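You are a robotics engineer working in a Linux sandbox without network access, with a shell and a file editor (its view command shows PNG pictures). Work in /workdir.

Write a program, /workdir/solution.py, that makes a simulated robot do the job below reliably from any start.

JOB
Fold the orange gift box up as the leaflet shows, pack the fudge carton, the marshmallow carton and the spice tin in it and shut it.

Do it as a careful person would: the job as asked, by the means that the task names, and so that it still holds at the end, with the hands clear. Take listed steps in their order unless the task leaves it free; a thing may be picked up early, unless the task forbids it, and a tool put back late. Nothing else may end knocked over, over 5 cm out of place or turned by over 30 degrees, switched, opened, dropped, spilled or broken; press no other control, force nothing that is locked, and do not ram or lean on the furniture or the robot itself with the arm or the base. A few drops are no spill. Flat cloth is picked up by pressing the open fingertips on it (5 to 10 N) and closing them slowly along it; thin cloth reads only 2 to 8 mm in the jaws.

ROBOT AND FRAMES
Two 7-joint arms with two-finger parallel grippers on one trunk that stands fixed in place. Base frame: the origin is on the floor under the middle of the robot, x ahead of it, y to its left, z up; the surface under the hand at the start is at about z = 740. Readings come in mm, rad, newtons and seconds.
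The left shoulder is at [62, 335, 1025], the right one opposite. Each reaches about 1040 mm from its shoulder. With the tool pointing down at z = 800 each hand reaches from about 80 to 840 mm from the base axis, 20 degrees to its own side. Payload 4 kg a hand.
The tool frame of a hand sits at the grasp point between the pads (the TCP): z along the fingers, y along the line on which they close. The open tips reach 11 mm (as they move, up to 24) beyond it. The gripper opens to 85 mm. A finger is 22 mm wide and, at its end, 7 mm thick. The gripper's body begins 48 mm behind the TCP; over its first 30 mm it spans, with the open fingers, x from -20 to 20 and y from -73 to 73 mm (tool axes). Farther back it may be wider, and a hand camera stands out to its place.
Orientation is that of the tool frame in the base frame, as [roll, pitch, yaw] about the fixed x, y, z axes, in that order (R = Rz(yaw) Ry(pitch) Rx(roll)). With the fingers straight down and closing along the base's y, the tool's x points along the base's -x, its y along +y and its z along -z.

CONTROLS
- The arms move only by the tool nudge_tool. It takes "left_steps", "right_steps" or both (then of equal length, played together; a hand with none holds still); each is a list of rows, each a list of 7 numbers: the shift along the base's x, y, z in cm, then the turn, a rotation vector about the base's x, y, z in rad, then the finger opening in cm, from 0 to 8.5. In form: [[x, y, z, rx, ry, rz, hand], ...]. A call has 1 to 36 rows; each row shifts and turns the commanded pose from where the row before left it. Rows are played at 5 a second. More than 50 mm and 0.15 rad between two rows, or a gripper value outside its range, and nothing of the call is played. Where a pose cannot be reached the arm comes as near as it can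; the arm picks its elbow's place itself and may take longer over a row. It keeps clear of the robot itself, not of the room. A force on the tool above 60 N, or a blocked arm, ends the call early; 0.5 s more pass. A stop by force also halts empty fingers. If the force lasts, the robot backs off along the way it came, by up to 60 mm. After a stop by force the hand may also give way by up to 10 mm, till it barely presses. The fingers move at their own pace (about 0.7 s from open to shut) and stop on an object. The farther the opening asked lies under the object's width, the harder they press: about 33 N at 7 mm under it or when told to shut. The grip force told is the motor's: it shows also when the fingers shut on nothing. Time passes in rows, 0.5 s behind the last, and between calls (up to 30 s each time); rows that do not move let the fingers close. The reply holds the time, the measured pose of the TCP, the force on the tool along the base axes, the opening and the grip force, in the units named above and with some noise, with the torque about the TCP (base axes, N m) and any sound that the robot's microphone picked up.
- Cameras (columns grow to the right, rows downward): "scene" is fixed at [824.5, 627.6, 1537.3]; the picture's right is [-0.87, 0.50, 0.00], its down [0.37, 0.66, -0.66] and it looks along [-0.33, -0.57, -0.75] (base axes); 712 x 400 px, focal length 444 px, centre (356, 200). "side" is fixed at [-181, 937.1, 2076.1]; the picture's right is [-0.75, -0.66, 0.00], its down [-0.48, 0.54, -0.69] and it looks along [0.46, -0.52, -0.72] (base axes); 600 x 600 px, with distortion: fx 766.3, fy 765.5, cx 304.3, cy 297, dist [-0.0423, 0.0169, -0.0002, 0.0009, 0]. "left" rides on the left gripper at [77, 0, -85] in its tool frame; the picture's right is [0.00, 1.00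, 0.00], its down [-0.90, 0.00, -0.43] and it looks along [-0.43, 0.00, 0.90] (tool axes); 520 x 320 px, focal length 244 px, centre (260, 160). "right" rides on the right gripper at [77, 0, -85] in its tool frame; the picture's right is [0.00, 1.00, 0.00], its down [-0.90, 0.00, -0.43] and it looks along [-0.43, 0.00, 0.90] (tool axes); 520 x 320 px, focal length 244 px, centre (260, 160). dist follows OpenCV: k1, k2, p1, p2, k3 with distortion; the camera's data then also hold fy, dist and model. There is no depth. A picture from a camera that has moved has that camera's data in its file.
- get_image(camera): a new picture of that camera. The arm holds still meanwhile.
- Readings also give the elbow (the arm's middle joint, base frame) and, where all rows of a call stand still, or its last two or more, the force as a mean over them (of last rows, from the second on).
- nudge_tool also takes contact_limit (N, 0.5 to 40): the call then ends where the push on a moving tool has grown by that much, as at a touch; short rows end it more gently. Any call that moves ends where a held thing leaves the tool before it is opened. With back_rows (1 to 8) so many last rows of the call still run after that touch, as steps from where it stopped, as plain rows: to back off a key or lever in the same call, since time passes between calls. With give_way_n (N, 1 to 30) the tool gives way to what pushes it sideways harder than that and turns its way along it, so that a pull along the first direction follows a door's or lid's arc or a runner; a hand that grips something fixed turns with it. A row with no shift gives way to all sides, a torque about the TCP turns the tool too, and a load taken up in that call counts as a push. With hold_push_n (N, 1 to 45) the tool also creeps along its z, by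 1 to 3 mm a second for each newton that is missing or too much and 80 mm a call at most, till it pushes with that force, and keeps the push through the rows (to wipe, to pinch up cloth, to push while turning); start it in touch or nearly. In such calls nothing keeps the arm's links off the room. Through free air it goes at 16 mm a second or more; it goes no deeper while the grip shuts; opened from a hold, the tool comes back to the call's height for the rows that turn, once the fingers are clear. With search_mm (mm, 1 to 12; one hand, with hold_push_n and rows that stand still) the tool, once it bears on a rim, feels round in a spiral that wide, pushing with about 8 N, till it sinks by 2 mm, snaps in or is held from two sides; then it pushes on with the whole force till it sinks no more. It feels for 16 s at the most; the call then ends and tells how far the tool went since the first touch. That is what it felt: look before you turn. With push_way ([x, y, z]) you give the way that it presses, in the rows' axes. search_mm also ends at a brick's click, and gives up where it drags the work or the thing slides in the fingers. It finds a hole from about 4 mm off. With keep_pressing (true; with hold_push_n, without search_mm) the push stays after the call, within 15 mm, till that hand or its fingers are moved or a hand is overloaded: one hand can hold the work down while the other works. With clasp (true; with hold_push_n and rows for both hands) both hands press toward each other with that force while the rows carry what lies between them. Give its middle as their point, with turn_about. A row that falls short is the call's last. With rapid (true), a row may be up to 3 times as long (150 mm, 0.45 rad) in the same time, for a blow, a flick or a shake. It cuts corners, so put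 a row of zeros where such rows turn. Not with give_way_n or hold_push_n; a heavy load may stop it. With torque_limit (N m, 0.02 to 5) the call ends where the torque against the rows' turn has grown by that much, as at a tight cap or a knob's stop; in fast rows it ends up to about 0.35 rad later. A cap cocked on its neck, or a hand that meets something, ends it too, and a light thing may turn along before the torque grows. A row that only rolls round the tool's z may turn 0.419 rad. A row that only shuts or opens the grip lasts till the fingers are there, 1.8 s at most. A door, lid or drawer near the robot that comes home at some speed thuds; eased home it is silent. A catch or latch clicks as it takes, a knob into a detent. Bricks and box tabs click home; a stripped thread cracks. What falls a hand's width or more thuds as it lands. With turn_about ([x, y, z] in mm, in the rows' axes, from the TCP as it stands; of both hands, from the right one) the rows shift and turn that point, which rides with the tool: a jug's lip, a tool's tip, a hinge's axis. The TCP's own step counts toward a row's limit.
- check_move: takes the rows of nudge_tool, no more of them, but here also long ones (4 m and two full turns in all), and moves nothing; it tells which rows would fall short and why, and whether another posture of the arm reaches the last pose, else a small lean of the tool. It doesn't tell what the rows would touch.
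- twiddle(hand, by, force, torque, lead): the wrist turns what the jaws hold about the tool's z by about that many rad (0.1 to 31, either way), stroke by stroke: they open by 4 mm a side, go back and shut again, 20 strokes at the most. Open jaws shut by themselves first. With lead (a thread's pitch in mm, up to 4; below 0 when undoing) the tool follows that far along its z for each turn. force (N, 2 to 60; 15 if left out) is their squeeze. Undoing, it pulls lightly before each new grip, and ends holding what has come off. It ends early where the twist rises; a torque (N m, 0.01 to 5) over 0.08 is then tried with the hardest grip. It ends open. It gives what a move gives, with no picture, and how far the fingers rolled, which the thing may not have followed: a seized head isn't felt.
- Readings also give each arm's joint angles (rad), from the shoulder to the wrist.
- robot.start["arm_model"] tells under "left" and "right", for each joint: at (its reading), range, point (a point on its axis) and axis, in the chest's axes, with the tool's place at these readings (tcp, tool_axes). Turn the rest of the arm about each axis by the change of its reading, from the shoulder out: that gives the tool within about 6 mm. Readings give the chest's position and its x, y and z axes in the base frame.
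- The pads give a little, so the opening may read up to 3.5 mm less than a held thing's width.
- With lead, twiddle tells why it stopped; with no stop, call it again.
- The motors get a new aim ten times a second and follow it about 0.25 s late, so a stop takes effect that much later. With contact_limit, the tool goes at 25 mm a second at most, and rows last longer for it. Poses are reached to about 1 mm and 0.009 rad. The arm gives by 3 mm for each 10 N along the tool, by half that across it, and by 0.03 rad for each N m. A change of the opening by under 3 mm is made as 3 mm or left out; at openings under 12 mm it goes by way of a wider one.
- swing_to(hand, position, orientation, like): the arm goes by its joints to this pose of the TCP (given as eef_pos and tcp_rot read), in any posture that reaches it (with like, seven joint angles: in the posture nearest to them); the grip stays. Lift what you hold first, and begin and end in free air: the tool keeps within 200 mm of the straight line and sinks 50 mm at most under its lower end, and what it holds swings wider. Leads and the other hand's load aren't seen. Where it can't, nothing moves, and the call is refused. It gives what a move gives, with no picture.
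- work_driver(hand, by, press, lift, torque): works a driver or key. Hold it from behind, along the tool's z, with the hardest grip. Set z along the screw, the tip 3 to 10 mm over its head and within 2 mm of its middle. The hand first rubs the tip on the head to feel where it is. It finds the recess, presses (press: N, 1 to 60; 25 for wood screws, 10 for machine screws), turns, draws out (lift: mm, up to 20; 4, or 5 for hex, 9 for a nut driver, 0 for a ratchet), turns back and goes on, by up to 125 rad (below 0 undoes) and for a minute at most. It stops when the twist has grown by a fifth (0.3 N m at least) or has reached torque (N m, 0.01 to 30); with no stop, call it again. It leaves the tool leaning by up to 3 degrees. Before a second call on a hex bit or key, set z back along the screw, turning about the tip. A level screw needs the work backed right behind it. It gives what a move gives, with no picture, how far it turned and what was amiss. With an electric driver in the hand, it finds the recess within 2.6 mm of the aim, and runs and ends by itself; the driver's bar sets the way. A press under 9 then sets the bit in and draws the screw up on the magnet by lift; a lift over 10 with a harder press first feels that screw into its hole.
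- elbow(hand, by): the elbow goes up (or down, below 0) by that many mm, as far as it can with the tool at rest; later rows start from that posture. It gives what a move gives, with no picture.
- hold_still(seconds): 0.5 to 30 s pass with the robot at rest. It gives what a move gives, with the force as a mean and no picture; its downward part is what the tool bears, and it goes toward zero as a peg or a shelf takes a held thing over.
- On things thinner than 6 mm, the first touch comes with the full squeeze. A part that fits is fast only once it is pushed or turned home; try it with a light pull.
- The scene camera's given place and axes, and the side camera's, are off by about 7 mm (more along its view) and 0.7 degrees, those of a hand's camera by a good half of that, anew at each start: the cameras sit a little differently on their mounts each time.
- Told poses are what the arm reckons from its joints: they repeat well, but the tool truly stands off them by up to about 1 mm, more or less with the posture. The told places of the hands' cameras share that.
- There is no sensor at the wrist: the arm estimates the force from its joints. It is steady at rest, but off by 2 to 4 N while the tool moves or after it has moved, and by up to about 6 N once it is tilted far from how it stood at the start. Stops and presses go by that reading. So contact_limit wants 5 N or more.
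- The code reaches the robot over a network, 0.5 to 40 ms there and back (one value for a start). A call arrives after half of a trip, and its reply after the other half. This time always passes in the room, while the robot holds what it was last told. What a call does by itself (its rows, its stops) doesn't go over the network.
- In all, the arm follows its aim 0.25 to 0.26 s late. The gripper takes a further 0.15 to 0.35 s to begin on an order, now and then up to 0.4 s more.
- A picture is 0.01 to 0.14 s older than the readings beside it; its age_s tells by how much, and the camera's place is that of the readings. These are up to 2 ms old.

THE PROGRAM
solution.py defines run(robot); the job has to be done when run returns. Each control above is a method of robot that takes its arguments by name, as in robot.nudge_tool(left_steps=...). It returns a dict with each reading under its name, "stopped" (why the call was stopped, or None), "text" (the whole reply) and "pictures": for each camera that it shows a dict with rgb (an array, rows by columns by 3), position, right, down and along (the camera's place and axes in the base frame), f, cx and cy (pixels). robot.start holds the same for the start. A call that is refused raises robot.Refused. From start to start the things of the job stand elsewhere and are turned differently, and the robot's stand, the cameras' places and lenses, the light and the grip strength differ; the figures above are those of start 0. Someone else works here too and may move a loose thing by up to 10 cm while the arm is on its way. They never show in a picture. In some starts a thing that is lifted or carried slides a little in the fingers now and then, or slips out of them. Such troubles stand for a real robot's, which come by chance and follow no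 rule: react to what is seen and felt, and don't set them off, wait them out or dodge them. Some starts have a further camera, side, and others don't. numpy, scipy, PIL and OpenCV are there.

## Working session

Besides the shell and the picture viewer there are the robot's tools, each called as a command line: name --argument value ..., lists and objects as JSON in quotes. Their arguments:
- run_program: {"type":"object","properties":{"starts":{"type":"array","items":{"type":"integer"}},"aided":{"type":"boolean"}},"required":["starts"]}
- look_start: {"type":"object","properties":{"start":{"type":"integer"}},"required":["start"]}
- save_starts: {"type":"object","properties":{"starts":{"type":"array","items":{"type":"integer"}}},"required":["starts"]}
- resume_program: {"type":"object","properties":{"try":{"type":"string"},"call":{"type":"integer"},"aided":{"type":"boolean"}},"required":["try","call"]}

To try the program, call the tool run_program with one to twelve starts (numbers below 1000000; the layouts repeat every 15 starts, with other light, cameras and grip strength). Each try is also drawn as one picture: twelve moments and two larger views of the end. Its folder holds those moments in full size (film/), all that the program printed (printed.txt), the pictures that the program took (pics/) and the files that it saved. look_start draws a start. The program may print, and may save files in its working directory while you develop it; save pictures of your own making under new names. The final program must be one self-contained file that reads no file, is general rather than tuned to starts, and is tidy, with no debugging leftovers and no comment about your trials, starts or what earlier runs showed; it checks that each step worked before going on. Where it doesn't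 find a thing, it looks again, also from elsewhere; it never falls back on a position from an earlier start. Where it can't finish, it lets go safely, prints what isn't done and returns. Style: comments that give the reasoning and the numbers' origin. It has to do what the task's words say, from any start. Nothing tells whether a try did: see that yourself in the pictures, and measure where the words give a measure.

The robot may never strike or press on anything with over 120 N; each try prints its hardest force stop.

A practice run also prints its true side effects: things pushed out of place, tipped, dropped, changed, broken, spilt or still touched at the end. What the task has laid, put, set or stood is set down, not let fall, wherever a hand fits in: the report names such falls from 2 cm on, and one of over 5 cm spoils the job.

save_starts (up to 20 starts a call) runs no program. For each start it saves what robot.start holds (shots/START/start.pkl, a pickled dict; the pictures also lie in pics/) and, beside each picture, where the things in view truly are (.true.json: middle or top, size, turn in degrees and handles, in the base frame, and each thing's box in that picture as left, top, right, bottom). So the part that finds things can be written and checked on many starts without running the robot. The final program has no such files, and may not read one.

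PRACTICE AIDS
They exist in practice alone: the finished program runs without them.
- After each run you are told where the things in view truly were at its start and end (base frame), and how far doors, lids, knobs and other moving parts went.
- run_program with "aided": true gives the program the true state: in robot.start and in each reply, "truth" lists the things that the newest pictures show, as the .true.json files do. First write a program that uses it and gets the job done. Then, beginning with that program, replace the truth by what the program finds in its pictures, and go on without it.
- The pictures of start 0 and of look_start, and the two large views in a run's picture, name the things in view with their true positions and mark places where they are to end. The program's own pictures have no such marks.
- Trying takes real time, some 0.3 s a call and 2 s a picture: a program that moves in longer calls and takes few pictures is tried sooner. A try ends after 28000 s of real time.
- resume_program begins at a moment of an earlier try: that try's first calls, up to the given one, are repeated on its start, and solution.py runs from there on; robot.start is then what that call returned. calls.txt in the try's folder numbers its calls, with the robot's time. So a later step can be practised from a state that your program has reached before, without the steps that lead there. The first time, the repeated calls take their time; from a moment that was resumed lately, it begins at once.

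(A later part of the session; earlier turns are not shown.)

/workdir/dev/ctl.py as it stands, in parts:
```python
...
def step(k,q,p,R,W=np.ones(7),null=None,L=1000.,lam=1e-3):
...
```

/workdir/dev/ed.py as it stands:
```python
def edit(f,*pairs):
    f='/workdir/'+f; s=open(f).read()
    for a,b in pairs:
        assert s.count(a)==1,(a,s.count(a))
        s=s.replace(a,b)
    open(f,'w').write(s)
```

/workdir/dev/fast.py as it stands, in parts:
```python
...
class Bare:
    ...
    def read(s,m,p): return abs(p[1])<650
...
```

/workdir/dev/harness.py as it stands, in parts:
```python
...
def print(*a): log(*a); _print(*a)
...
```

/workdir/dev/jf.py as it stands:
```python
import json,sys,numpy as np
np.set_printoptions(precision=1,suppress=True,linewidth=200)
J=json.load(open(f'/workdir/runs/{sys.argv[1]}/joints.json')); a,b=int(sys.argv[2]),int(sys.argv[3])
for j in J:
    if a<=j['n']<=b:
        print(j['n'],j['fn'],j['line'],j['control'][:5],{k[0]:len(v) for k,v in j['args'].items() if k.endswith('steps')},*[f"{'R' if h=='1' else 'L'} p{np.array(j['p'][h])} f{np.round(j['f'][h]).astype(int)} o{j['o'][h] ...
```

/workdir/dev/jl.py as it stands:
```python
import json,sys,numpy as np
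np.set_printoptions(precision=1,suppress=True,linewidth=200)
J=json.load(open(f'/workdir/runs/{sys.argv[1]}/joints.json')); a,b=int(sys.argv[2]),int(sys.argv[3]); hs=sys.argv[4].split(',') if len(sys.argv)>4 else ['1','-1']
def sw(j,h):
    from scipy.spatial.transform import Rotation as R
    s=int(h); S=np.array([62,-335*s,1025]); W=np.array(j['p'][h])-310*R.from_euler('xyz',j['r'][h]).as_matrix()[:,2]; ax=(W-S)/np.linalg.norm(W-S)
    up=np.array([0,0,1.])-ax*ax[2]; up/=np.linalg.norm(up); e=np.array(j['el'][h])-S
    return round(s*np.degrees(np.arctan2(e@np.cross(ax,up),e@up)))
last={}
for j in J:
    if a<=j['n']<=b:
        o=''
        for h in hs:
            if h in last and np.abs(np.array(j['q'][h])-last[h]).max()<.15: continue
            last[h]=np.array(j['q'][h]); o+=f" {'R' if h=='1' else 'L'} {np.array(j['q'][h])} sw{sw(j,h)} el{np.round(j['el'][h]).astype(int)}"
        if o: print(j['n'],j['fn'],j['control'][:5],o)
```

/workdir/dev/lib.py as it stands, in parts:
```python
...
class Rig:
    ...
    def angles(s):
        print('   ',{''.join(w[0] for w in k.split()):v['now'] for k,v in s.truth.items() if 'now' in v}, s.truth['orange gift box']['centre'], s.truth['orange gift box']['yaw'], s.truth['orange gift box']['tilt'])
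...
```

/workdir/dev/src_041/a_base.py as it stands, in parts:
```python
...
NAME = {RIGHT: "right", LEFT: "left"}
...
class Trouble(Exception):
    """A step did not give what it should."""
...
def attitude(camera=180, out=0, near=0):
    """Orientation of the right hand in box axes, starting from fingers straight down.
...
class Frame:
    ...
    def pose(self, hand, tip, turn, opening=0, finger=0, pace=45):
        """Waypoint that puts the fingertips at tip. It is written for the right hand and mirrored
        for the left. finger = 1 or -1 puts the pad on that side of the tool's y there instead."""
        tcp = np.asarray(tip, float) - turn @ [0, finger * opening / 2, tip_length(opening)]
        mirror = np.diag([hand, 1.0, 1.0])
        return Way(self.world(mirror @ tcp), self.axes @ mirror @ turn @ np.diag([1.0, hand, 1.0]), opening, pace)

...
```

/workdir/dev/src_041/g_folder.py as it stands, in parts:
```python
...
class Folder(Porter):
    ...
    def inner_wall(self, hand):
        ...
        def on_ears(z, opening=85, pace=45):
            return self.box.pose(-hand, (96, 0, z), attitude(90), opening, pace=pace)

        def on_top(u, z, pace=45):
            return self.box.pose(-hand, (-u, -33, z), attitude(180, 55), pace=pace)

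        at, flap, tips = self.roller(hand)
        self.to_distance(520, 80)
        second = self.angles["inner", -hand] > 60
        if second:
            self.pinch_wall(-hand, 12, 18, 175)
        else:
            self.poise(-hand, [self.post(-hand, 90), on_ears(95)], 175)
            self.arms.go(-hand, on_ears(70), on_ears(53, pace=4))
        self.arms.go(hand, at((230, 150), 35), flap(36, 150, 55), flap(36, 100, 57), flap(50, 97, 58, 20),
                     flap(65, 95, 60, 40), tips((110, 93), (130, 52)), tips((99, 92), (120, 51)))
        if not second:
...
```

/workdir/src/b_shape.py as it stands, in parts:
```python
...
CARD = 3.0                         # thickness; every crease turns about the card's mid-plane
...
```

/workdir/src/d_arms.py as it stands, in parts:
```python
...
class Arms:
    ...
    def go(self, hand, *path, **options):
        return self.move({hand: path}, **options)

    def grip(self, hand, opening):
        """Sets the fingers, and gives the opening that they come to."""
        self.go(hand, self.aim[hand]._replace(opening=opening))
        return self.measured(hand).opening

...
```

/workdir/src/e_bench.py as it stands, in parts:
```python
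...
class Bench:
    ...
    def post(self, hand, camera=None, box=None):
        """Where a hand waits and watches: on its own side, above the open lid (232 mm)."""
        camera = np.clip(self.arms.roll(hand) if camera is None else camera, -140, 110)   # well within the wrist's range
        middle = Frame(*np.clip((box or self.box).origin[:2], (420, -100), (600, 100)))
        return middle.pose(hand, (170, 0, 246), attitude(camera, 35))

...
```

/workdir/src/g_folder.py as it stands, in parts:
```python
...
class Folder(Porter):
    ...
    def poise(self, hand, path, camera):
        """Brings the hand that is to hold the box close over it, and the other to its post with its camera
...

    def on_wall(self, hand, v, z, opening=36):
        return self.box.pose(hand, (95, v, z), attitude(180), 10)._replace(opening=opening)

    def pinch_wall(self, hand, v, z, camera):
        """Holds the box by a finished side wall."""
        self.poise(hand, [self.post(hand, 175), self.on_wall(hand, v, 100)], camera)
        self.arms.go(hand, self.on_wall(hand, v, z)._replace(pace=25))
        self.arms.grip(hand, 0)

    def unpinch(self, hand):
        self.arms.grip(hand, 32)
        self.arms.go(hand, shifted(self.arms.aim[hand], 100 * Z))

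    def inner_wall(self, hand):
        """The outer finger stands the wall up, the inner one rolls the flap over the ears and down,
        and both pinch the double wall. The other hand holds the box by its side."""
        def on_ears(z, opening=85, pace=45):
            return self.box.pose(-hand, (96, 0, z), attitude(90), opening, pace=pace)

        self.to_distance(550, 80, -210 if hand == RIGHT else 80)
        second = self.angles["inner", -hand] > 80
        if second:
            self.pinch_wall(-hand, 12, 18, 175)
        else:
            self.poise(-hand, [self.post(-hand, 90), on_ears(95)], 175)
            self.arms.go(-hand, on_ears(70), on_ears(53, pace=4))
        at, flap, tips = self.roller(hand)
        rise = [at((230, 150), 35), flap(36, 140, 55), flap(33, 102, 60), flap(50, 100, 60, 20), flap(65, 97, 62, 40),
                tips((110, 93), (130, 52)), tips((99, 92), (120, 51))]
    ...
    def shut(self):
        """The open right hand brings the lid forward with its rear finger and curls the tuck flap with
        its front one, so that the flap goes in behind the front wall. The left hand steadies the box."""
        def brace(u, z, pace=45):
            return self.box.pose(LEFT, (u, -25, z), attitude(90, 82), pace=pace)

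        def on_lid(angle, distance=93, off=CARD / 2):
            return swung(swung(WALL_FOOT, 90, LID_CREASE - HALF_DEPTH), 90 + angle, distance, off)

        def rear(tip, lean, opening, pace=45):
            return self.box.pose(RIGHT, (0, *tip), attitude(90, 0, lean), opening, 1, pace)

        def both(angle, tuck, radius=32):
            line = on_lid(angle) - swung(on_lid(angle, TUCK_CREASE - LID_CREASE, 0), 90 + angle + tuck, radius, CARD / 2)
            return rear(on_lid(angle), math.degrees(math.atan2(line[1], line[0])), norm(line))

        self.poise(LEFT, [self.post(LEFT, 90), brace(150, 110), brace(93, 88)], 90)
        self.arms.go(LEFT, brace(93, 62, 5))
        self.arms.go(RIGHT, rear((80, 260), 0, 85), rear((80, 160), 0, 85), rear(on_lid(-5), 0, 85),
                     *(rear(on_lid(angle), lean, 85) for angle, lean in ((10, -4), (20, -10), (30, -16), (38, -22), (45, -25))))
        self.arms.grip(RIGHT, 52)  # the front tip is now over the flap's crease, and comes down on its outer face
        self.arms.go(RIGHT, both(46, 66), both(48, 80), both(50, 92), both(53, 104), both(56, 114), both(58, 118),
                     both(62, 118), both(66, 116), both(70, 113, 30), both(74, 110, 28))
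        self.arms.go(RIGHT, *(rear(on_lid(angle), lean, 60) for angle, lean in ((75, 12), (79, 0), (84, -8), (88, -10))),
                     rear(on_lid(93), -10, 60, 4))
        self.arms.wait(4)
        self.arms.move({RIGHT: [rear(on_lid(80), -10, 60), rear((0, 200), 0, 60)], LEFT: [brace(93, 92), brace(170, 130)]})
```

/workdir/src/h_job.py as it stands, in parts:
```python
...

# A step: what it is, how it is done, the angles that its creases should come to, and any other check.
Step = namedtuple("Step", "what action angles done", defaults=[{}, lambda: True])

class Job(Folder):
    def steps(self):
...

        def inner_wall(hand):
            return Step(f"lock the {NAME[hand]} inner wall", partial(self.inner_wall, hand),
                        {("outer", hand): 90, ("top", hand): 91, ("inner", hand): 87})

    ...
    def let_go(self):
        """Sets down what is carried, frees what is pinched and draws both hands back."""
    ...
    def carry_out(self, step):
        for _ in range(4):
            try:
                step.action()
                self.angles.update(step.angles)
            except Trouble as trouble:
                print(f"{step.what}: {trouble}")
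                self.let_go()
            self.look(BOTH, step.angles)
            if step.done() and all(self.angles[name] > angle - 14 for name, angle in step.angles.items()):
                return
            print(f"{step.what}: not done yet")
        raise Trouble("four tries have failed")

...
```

```bash
cd /workdir && python dev/jf.py 047_start53 437 457 | grep -v settle; python dev/jl.py 047_start53 440 455; echo; python dev/jf.py 047_start55 416 441 | grep -v settle; python dev/jl.py 047_start55 419 437
```

```text
437 poise 1073 nudge {'l': 27, 'r': 27} R p[ 567.1 -132.1 1005.9] f[ 0  0 -1] o0 L p[533.4 146.3 863.5] f[-1  0  1] o36
440 pinch_wall 1219 nudge {'l': 3} R p[ 567.  -132.2 1005.9] f[ 0  0 -1] o0 L p[533.4 146.1 803.2] f[-2  0  5] o36
441 pinch_wall 1220 nudge {'l': 1} R p[ 567.1 -132.2 1005.8] f[ 0  0 -1] o0 L p[533.2 146.8 803.4] f[-2  0  1] o10
442 wing 1332 nudge {'r': 20} R p[614.1 -28.  879. ] f[-1 -1 -2] o0 L p[533.4 148.3 803.5] f[-2  1  3] o10
443 wing 1334 hold_ {} R p[614.2 -27.9 879. ] f[-1 -1 -2] o0 L p[533.5 147.9 803.4] f[-2  1  3] o10
444 wing 1335 nudge {'r': 6} R p[ 576.6 -141.7  880.9] f[ 0  0 -2] o0 L p[533.1 147.2 803.3] f[-1  1  5] o10
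445 unpinch 1223 nudge {'l': 1} R p[ 576.6 -141.6  880.9] f[ 0  0 -2] o0 L p[532.4 146.9 803.3] f[1 0 0] o32
446 unpinch 1224 nudge {'l': 3} R p[ 576.6 -141.6  880.9] f[ 0  0 -2] o0 L p[533.3 146.8 902.6] f[-1 -2 -2] o32
450 poise 1073 nudge {'l': 19, 'r': 19} R p[ 583.2 -131.9 1005.9] f[-1  0 -1] o0 L p[558.2 167.9 831.3] f[-2  3 -2] o0
453 shut 1355 nudge {'l': 6} R p[ 582.9 -131.7 1006.1] f[-1  0 -1] o0 L p[559.2 167.7 814.2] f[-1  4 16] o0
454 shut 1356 nudge {'r': 14} R p[555.8  51.2 902.6] f[ 1 -2  2] o85 L p[559.1 166.6 814.2] f[-2  2 16] o0
455 try_to 1411 nudge {'r': 1} R p[554.5  51.7 901.4] f[ 1 -2  2] o85 L p[559.1 166.6 814.2] f[-1  2 16] o0
456 try_to 1411 nudge {'r': 2} R p[554.9  51.6 901.6] f[ 1 -1  0] o85 L p[559.1 166.6 814.2] f[-1  2 16] o0
457 try_to 1411 nudge {'r': 1} R p[554.   51.5 904.9] f[ 0  1 -2] o85 L p[559.1 166.6 814.2] f[-1  2 16] o0
440 pinch_wall nudge  R [-0.   0.6 -0.1  1.4 -0.6  1.2  0.2] sw4 el[ 281 -339 1383] L [ 0.1  0.8 -0.4  1.6  0.4  0.8  2.4] sw18 el[ 356  303 1323]
442 wing nudge  R [-0.2  1.1 -0.4  1.4 -1.2  1.1  0.9] sw21 el[ 432 -415 1202]
444 wing nudge  R [-0.4  1.1 -0.3  1.5 -1.   1.2  0.9] sw18 el[ 400 -485 1219]
446 unpinch nudge  L [ 0.1  0.7 -0.5  1.5  0.3  1.1  2.5] sw19 el[ 314  319 1360]
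447 settle nudge  R [-0.   0.6 -0.1  1.4 -0.6  1.2  0.2] sw3 el[ 280 -338 1384] L [-0.4  0.6 -0.5  1.4 -0.4  1.2  2.1] sw18 el[ 276  438 1370]
450 poise nudge  R [-0.2  0.6 -0.4  1.4 -0.4  1.1  1.6] sw16 el[ 296 -387 1368] L [-0.7  1.4 -0.6  1.5 -0.8  1.1  2.5] sw39 el[ 383  586 1111]
454 shut nudge  R [ 0.5  1.3 -1.2  0.1  1.   2.1  0.9] sw80 el[ 414 -125 1123]

416 poise 1073 nudge {'l': 27, 'r': 27} R p[ 519.2 -135.3 1005.2] f[1 2 0] o0 L p[483.9 145.9 863.5] f[1 0 0] o36
419 pinch_wall 1219 nudge {'l': 3} R p[ 519.2 -135.3 1005.3] f[1 2 0] o0 L p[480.7 146.  801.8] f[ 0 -2  0] o36
420 pinch_wall 1220 nudge {'l': 1} R p[ 519.3 -135.3 1005.2] f[1 1 0] o0 L p[480.3 146.2 801.7] f[-2  0  0] o10
421 wing 1332 nudge {'r': 20} R p[565.6 -30.  877.7] f[-2  2 -3] o0 L p[480.7 146.5 801.8] f[0 0 1] o10
422 wing 1334 hold_ {} R p[565.6 -30.4 878.1] f[-2  2 -3] o0 L p[480.6 146.4 801.7] f[0 0 1] o10
423 wing 1335 nudge {'r': 6} R p[ 527.1 -144.9  881.5] f[-2  4 -2] o0 L p[480.3 146.3 801.7] f[-1  0  1] o10
424 unpinch 1223 nudge {'l': 1} R p[ 527.4 -144.6  881.3] f[-2  4 -2] o0 L p[480.4 146.2 801.8] f[-1  0  2] o32
425 unpinch 1224 nudge {'l': 3} R p[ 527.4 -144.7  881.3] f[-2  4 -2] o0 L p[480.5 146.3 901.8] f[-1 -1 -2] o32
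429 poise 1073 nudge {'l': 19, 'r': 19} R p[ 518.3 -133.6 1005.9] f[ 0  0 -2] o0 L p[491.9 169.2 830.2] f[-1 -5  0] o0
432 shut 1355 nudge {'l': 6} R p[ 517.9 -133.6 1006.1] f[ 0  0 -2] o0 L p[491.3 168.5 814.1] f[-2 -3 17] o0
433 shut 1356 nudge {'r': 14} R p[482.6  49.4 897. ] f[3 0 5] o85 L p[491.4 168.3 814.1] f[-2 -4 17] o0
434 shut 1358 nudge {'r': 1} R p[482.4  49.2 895.6] f[ 3 -3  3] o53 L p[491.4 168.1 814.1] f[-2 -3 17] o0
435 shut 1359 nudge {'r': 16} R p[462.3  49.4 834.3] f[-1  1  0] o34 L p[491.5 168.  814.1] f[-2 -4 17] o0
436 shut 1361 nudge {'r': 11} R p[461.8  49.5 821.9] f[-1 -2  3] o60 L p[491.5 168.  814.1] f[-1 -4 17] o0
437 shut 1363 hold_ {} R p[461.4  49.4 821.5] f[-1 -1  3] o60 L p[491.6 168.  814.1] f[-1 -4 17] o0
438 shut 1364 nudge {'r': 4, 'l': 4} R p[489.6  49.7 959.5] f[ 0 -1  0] o60 L p[490.7 246.3 873.7] f[ 0 -3 -2] o0
419 pinch_wall nudge  R [-0.1  0.5 -0.2  1.6 -0.6  1.1  0.2] sw7 el[ 243 -357 1403] L [ 0.1  0.7 -0.4  1.8  0.4  0.7  2.4] sw15 el[ 331  295 1345]
421 wing nudge  R [-0.3  1.1 -0.5  1.6 -1.1  1.   1. ] sw28 el[ 419 -450 1208]
423 wing nudge  R [-0.5  1.1 -0.4  1.7 -1.   1.1  1. ] sw24 el[ 377 -519 1227]
425 unpinch nudge  L [ 0.1  0.6 -0.5  1.7  0.3  1.   2.5] sw16 el[ 279  318 1384]
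426 settle nudge  R [-0.1  0.5 -0.2  1.6 -0.6  1.1  0.2] sw7 el[ 242 -357 1403] L [-0.5  0.5 -0.4  1.6 -0.4  1.2  2.2] sw14 el[ 233  426 1396]
429 poise nudge  R [-0.3  0.5 -0.6  1.6 -0.4  1.   1.6] sw18 el[ 249 -404 1394] L [-0.7  1.3 -0.6  1.7 -0.8  1.1  2.7] sw35 el[ 366  597 1135]
433 shut nudge  R [ 0.5  1.1 -0.4  0.7  0.   1.7  0.9] sw20 el[ 385 -161 1232]
435 shut nudge  R [ 1.5  0.8  0.6  1.9  0.9  0.3 -0.4] sw-23 el[  89  -31 1319]
436 shut nudge  R [ 0.5  0.9 -0.4  1.2  0.2  1.2  0.7] sw19 el[ 355 -173 1281]
```

```bash
cd /workdir && python - <<'E'
import sys; sys.path.insert(0,'dev')
from ed import edit
edit('src/g_folder.py',
('''    def on_wall(self, hand, v, z, opening=36):
        return self.box.pose(hand, (95, v, z), attitude(180), 10)._replace(opening=opening)

    def pinch_wall(self, hand, v, z, camera):
        """Holds the box by a finished side wall."""
        self.poise(hand, [self.post(hand, 175), self.on_wall(hand, v, 100)], camera)
        self.arms.go(hand, self.on_wall(hand, v, z)._replace(pace=25))
        self.arms.grip(hand, 0)
''','''    def pinch_wall(self, hand, v, z, camera):
        """Holds the box by a finished side wall. The hand leans to the front, or its back would push the lid."""
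        def at(z, pace=45):
            return self.box.pose(hand, (95, v, z), attitude(180, 0, 10), 10, pace=pace)._replace(opening=36)

        self.poise(hand, [self.post(hand, 175), at(100)], camera)
        self.arms.go(hand, at(z, 25))
        self.arms.grip(hand, 0)
'''),
('''        self.arms.grip(hand, 0)
        folded = {''','''        if self.arms.grip(hand, 0) < CARD:
            raise Trouble("the wall is not between the fingers")
        folded = {'''),
('''        """The open right hand brings the lid forward with its rear finger and curls the tuck flap with
        its front one, so that the flap goes in behind the front wall. The left hand steadies the box."""''',
'''        """The open left hand brings the lid forward with its rear finger and curls the tuck flap with
        its front one, so that the flap goes in behind the front wall. The right hand steadies the box."""'''),
)
s=open('src/g_folder.py').read(); a=s.index('        def brace(u, z')
t=s[a:].replace('RIGHT','@@').replace('LEFT','RIGHT').replace('@@','LEFT'); open('src/g_folder.py','w').write(s[:a]+t)
edit('src/h_job.py',
('''# A step: what it is, how it is done, the angles that its creases should come to, and any other check.
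Step = namedtuple("Step", "what action angles done", defaults=[{}, lambda: True])''',
'''# A step: what it is, how it is done, the angles that its creases should come to, by how much they may
# seem to fall short (they are seen to about 4 degrees), and any other check.
Step = namedtuple("Step", "what action angles slack done", defaults=[{}, 14, lambda: True])'''),
('''        def inner_wall(hand):
            return Step(f"lock the {NAME[hand]} inner wall", partial(self.inner_wall, hand),
                        {("outer", hand): 90, ("top", hand): 91, ("inner", hand): 87})''',
'''        def inner_wall(hand):      # its narrow top is hard to see, but a loose wall springs back by 40 degrees
            return Step(f"lock the {NAME[hand]} inner wall", partial(self.inner_wall, hand),
                        {("outer", hand): 90, ("top", hand): 91, ("inner", hand): 87}, slack=24)'''),
('''        for _ in range(4):
            try:
                step.action()
                self.angles.update(step.angles)
            except Trouble as trouble:
                print(f"{step.what}: {trouble}")
                self.let_go()
''','''        for _ in range(4):
            before = dict(self.angles)
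            try:
                step.action()
                self.angles.update(step.angles)
            except Trouble as trouble:
                print(f"{step.what}: {trouble}")
                self.let_go()
                self.angles = before
'''),
("self.angles[name] > angle - 14 for","self.angles[name] > angle - step.slack for"))
edit('src/g_folder.py',('second = self.angles["inner", -hand] > 80','second = self.angles["inner", -hand] > 60'))
E
time python dev/fast.py 2>&1 | grep -v "The box is"
```

```text
lock the left inner wall: the wall is not between the fingers
lock the left inner wall: not done yet
lock the left inner wall: the wall is not between the fingers
lock the left inner wall: not done yet
lock the left inner wall: the wall is not between the fingers
lock the left inner wall: not done yet
lock the left inner wall: the wall is not between the fingers
lock the left inner wall: not done yet
Stopped: four tries have failed. Not done: lock the left inner wall, lock the right inner wall, slide the box to the middle, pack the fudge carton, pack the marshmallow carton, pack the spice tin, fold the tuck flap, fold the lid's left flap, fold the lid's right flap, shut the lid.
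lock the left inner wall: the wall is not between the fingers
lock the left inner wall: not done yet
lock the left inner wall: the wall is not between the fingers
lock the left inner wall: not done yet
lock the left inner wall: the wall is not between the fingers
lock the left inner wall: not done yet
lock the left inner wall: the wall is not between the fingers
lock the left inner wall: not done yet
Stopped: four tries have failed. Not done: lock the left inner wall, lock the right inner wall, slide the box to the middle, pack the fudge carton, pack the marshmallow carton, pack the spice tin, fold the tuck flap, fold the lid's left flap, fold the lid's right flap, shut the lid.
lock the left inner wall: the wall is not between the fingers
lock the left inner wall: not done yet
lock the left inner wall: the wall is not between the fingers
lock the left inner wall: not done yet
lock the left inner wall: the wall is not between the fingers
lock the left inner wall: not done yet
lock the left inner wall: the wall is not between the fingers
lock the left inner wall: not done yet
Stopped: four tries have failed. Not done: lock the left inner wall, lock the right inner wall, slide the box to the middle, pack the fudge carton, pack the marshmallow carton, pack the spice tin, fold the tuck flap, fold the lid's left flap, fold the lid's right flap, shut the lid.
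lock the left inner wall: the wall is not between the fingers
lock the left inner wall: not done yet
lock the left inner wall: the wall is not between the fingers
lock the left inner wall: not done yet
lock the left inner wall: the wall is not between the fingers
lock the left inner wall: not done yet
lock the left inner wall: the wall is not between the fingers
lock the left inner wall: not done yet
Stopped: four tries have failed. Not done: lock the left inner wall, lock the right inner wall, slide the box to the middle, pack the fudge carton, pack the marshmallow carton, pack the spice tin, fold the tuck flap, fold the lid's left flap, fold the lid's right flap, shut the lid.
lock the left inner wall: the wall is not between the fingers
lock the left inner wall: not done yet
lock the left inner wall: the wall is not between the fingers
lock the left inner wall: not done yet
lock the left inner wall: the wall is not between the fingers
lock the left inner wall: not done yet
lock the left inner wall: the wall is not between the fingers
lock the left inner wall: not done yet
Stopped: four tries have failed. Not done: lock the left inner wall, lock the right inner wall, slide the box to the middle, pack the fudge carton, pack the marshmallow carton, pack the spice tin, fold the tuck flap, fold the lid's left flap, fold the lid's right flap, shut the lid.
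lock the left inner wall: the wall is not between the fingers
lock the left inner wall: not done yet
lock the left inner wall: the wall is not between the fingers
lock the left inner wall: not done yet
lock the left inner wall: the wall is not between the fingers
lock the left inner wall: not done yet
lock the left inner wall: the wall is not between the fingers
lock the left inner wall: not done yet
Stopped: four tries have failed. Not done: lock the left inner wall, lock the right inner wall, slide the box to the middle, pack the fudge carton, pack the marshmallow carton, pack the spice tin, fold the tuck flap, fold the lid's left flap, fold the lid's right flap, shut the lid.
lock the left inner wall: the wall is not between the fingers
lock the left inner wall: not done yet
lock the left inner wall: the wall is not between the fingers
lock the left inner wall: not done yet
lock the left inner wall: the wall is not between the fingers
lock the left inner wall: not done yet
lock the left inner wall: the wall is not between the fingers
lock the left inner wall: not done yet
Stopped: four tries have failed. Not done: lock the left inner wall, lock the right inner wall, slide the box to the middle, pack the fudge carton, pack the marshmallow carton, pack the spice tin, fold the tuck flap, fold the lid's left flap, fold the lid's right flap, shut the lid.
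lock the left inner wall: the wall is not between the fingers
lock the left inner wall: not done yet
lock the left inner wall: the wall is not between the fingers
lock the left inner wall: not done yet
lock the left inner wall: the wall is not between the fingers
lock the left inner wall: not done yet
lock the left inner wall: the wall is not between the fingers
lock the left inner wall: not done yet
Stopped: four tries have failed. Not done: lock the left inner wall, lock the right inner wall, slide the box to the middle, pack the fudge carton, pack the marshmallow carton, pack the spice tin, fold the tuck flap, fold the lid's left flap, fold the lid's right flap, shut the lid.
0 t 430 calls 221 14 swings []
1 t 441 calls 230 14 swings ['look/settle:l2.6']
2 t 465 calls 238 16 swings []
3 t 451 calls 229 16 swings []
4 t 422 calls 219 12 swings []
5 t 449 calls 229 16 swings []
6 t 428 calls 228 12 swings []
7 t 462 calls 229 16 swings ['outer_wall/to_edge:l1.4']
8 t 432 calls 228 12 swings []
9 t 429 calls 220 13 swings []
10 t 465 calls 238 16 swings []
11 t 439 calls 221 14 swings []
12 t 426 calls 221 14 swings []
13 t 439 calls 218 14 swings []
14 t 454 calls 229 16 swings []
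('lift_back', 'r') 0:j6flip 1:j6flip 2:j6flip 3:j6flip 4:j6flip 5:j6flip 7:j6flip 9:j6flip 10:j6flip 11:j6flip 12:j6flip 13:j6flip 14:j6flip
('back_wall', 'l') 0:ERR2 7:ERR2 10:ERR2 11:ERR2 13:ERR2 14:ERR2
('inner_wall', 'l') 0:z911 1:z926 2:z912 3:z925 5:z927 7:z895 9:z910 10:z896 11:z899 13:z904 14:z908
('look/settle', 'l') 1:j6flip
('front_wall', 'l') 1:j6flip 3:j6flip 4:j6flip 5:j6flip 6:j6flip 8:j6flip 12:j6flip
('outer_wall/to_edge', 'l') 7:j2flip 10:j2flip 11:j2flip
('outer_wall', 'r') 7:j4lim0.08 10:j4lim0.11
('inner_wall/to_distance', 'l') 7:j2flip 10:j2flip 11:j2flip
real	1m12.367s
user	2m18.618s
sys	0m1.052s
```

```bash
cd /workdir; wc -l src/*.py; ls dev
```

```text
   87 src/a_base.py
  103 src/b_shape.py
  248 src/c_see.py
  168 src/d_arms.py
  133 src/e_bench.py
  173 src/f_porter.py
  450 src/g_folder.py
   92 src/h_job.py
 1454 total
S38.py
S45.py
S46.py
S53.py
build.py
col.py
core.py
ctl.py
e1.py
e10.py
e2.py
e3.py
e4.py
e5.py
e6.py
e7.py
e8.py
e9.py
ed.py
exp.sh
expbase.py
fast.py
fold.py
fold_old.py
harness.py
items2.py
jf.py
jl.py
kin.py
layouts.py
lib.py
m1.py
m2.py
m3.py
m4.py
m5.py
m6.py
mk.sh
mock.py
mont.py
off.py
rect.py
src_041
t1.py
t10.py
t11.py
t12.py
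t13.py
t14.py
t15.py
t16.py
t17.py
t2.py
t3.py
t4.py
t5.py
t6.py
t7.py
t8.py
t9.py
x1.py
x2.py
x3.py
x4.py
x5.py
```

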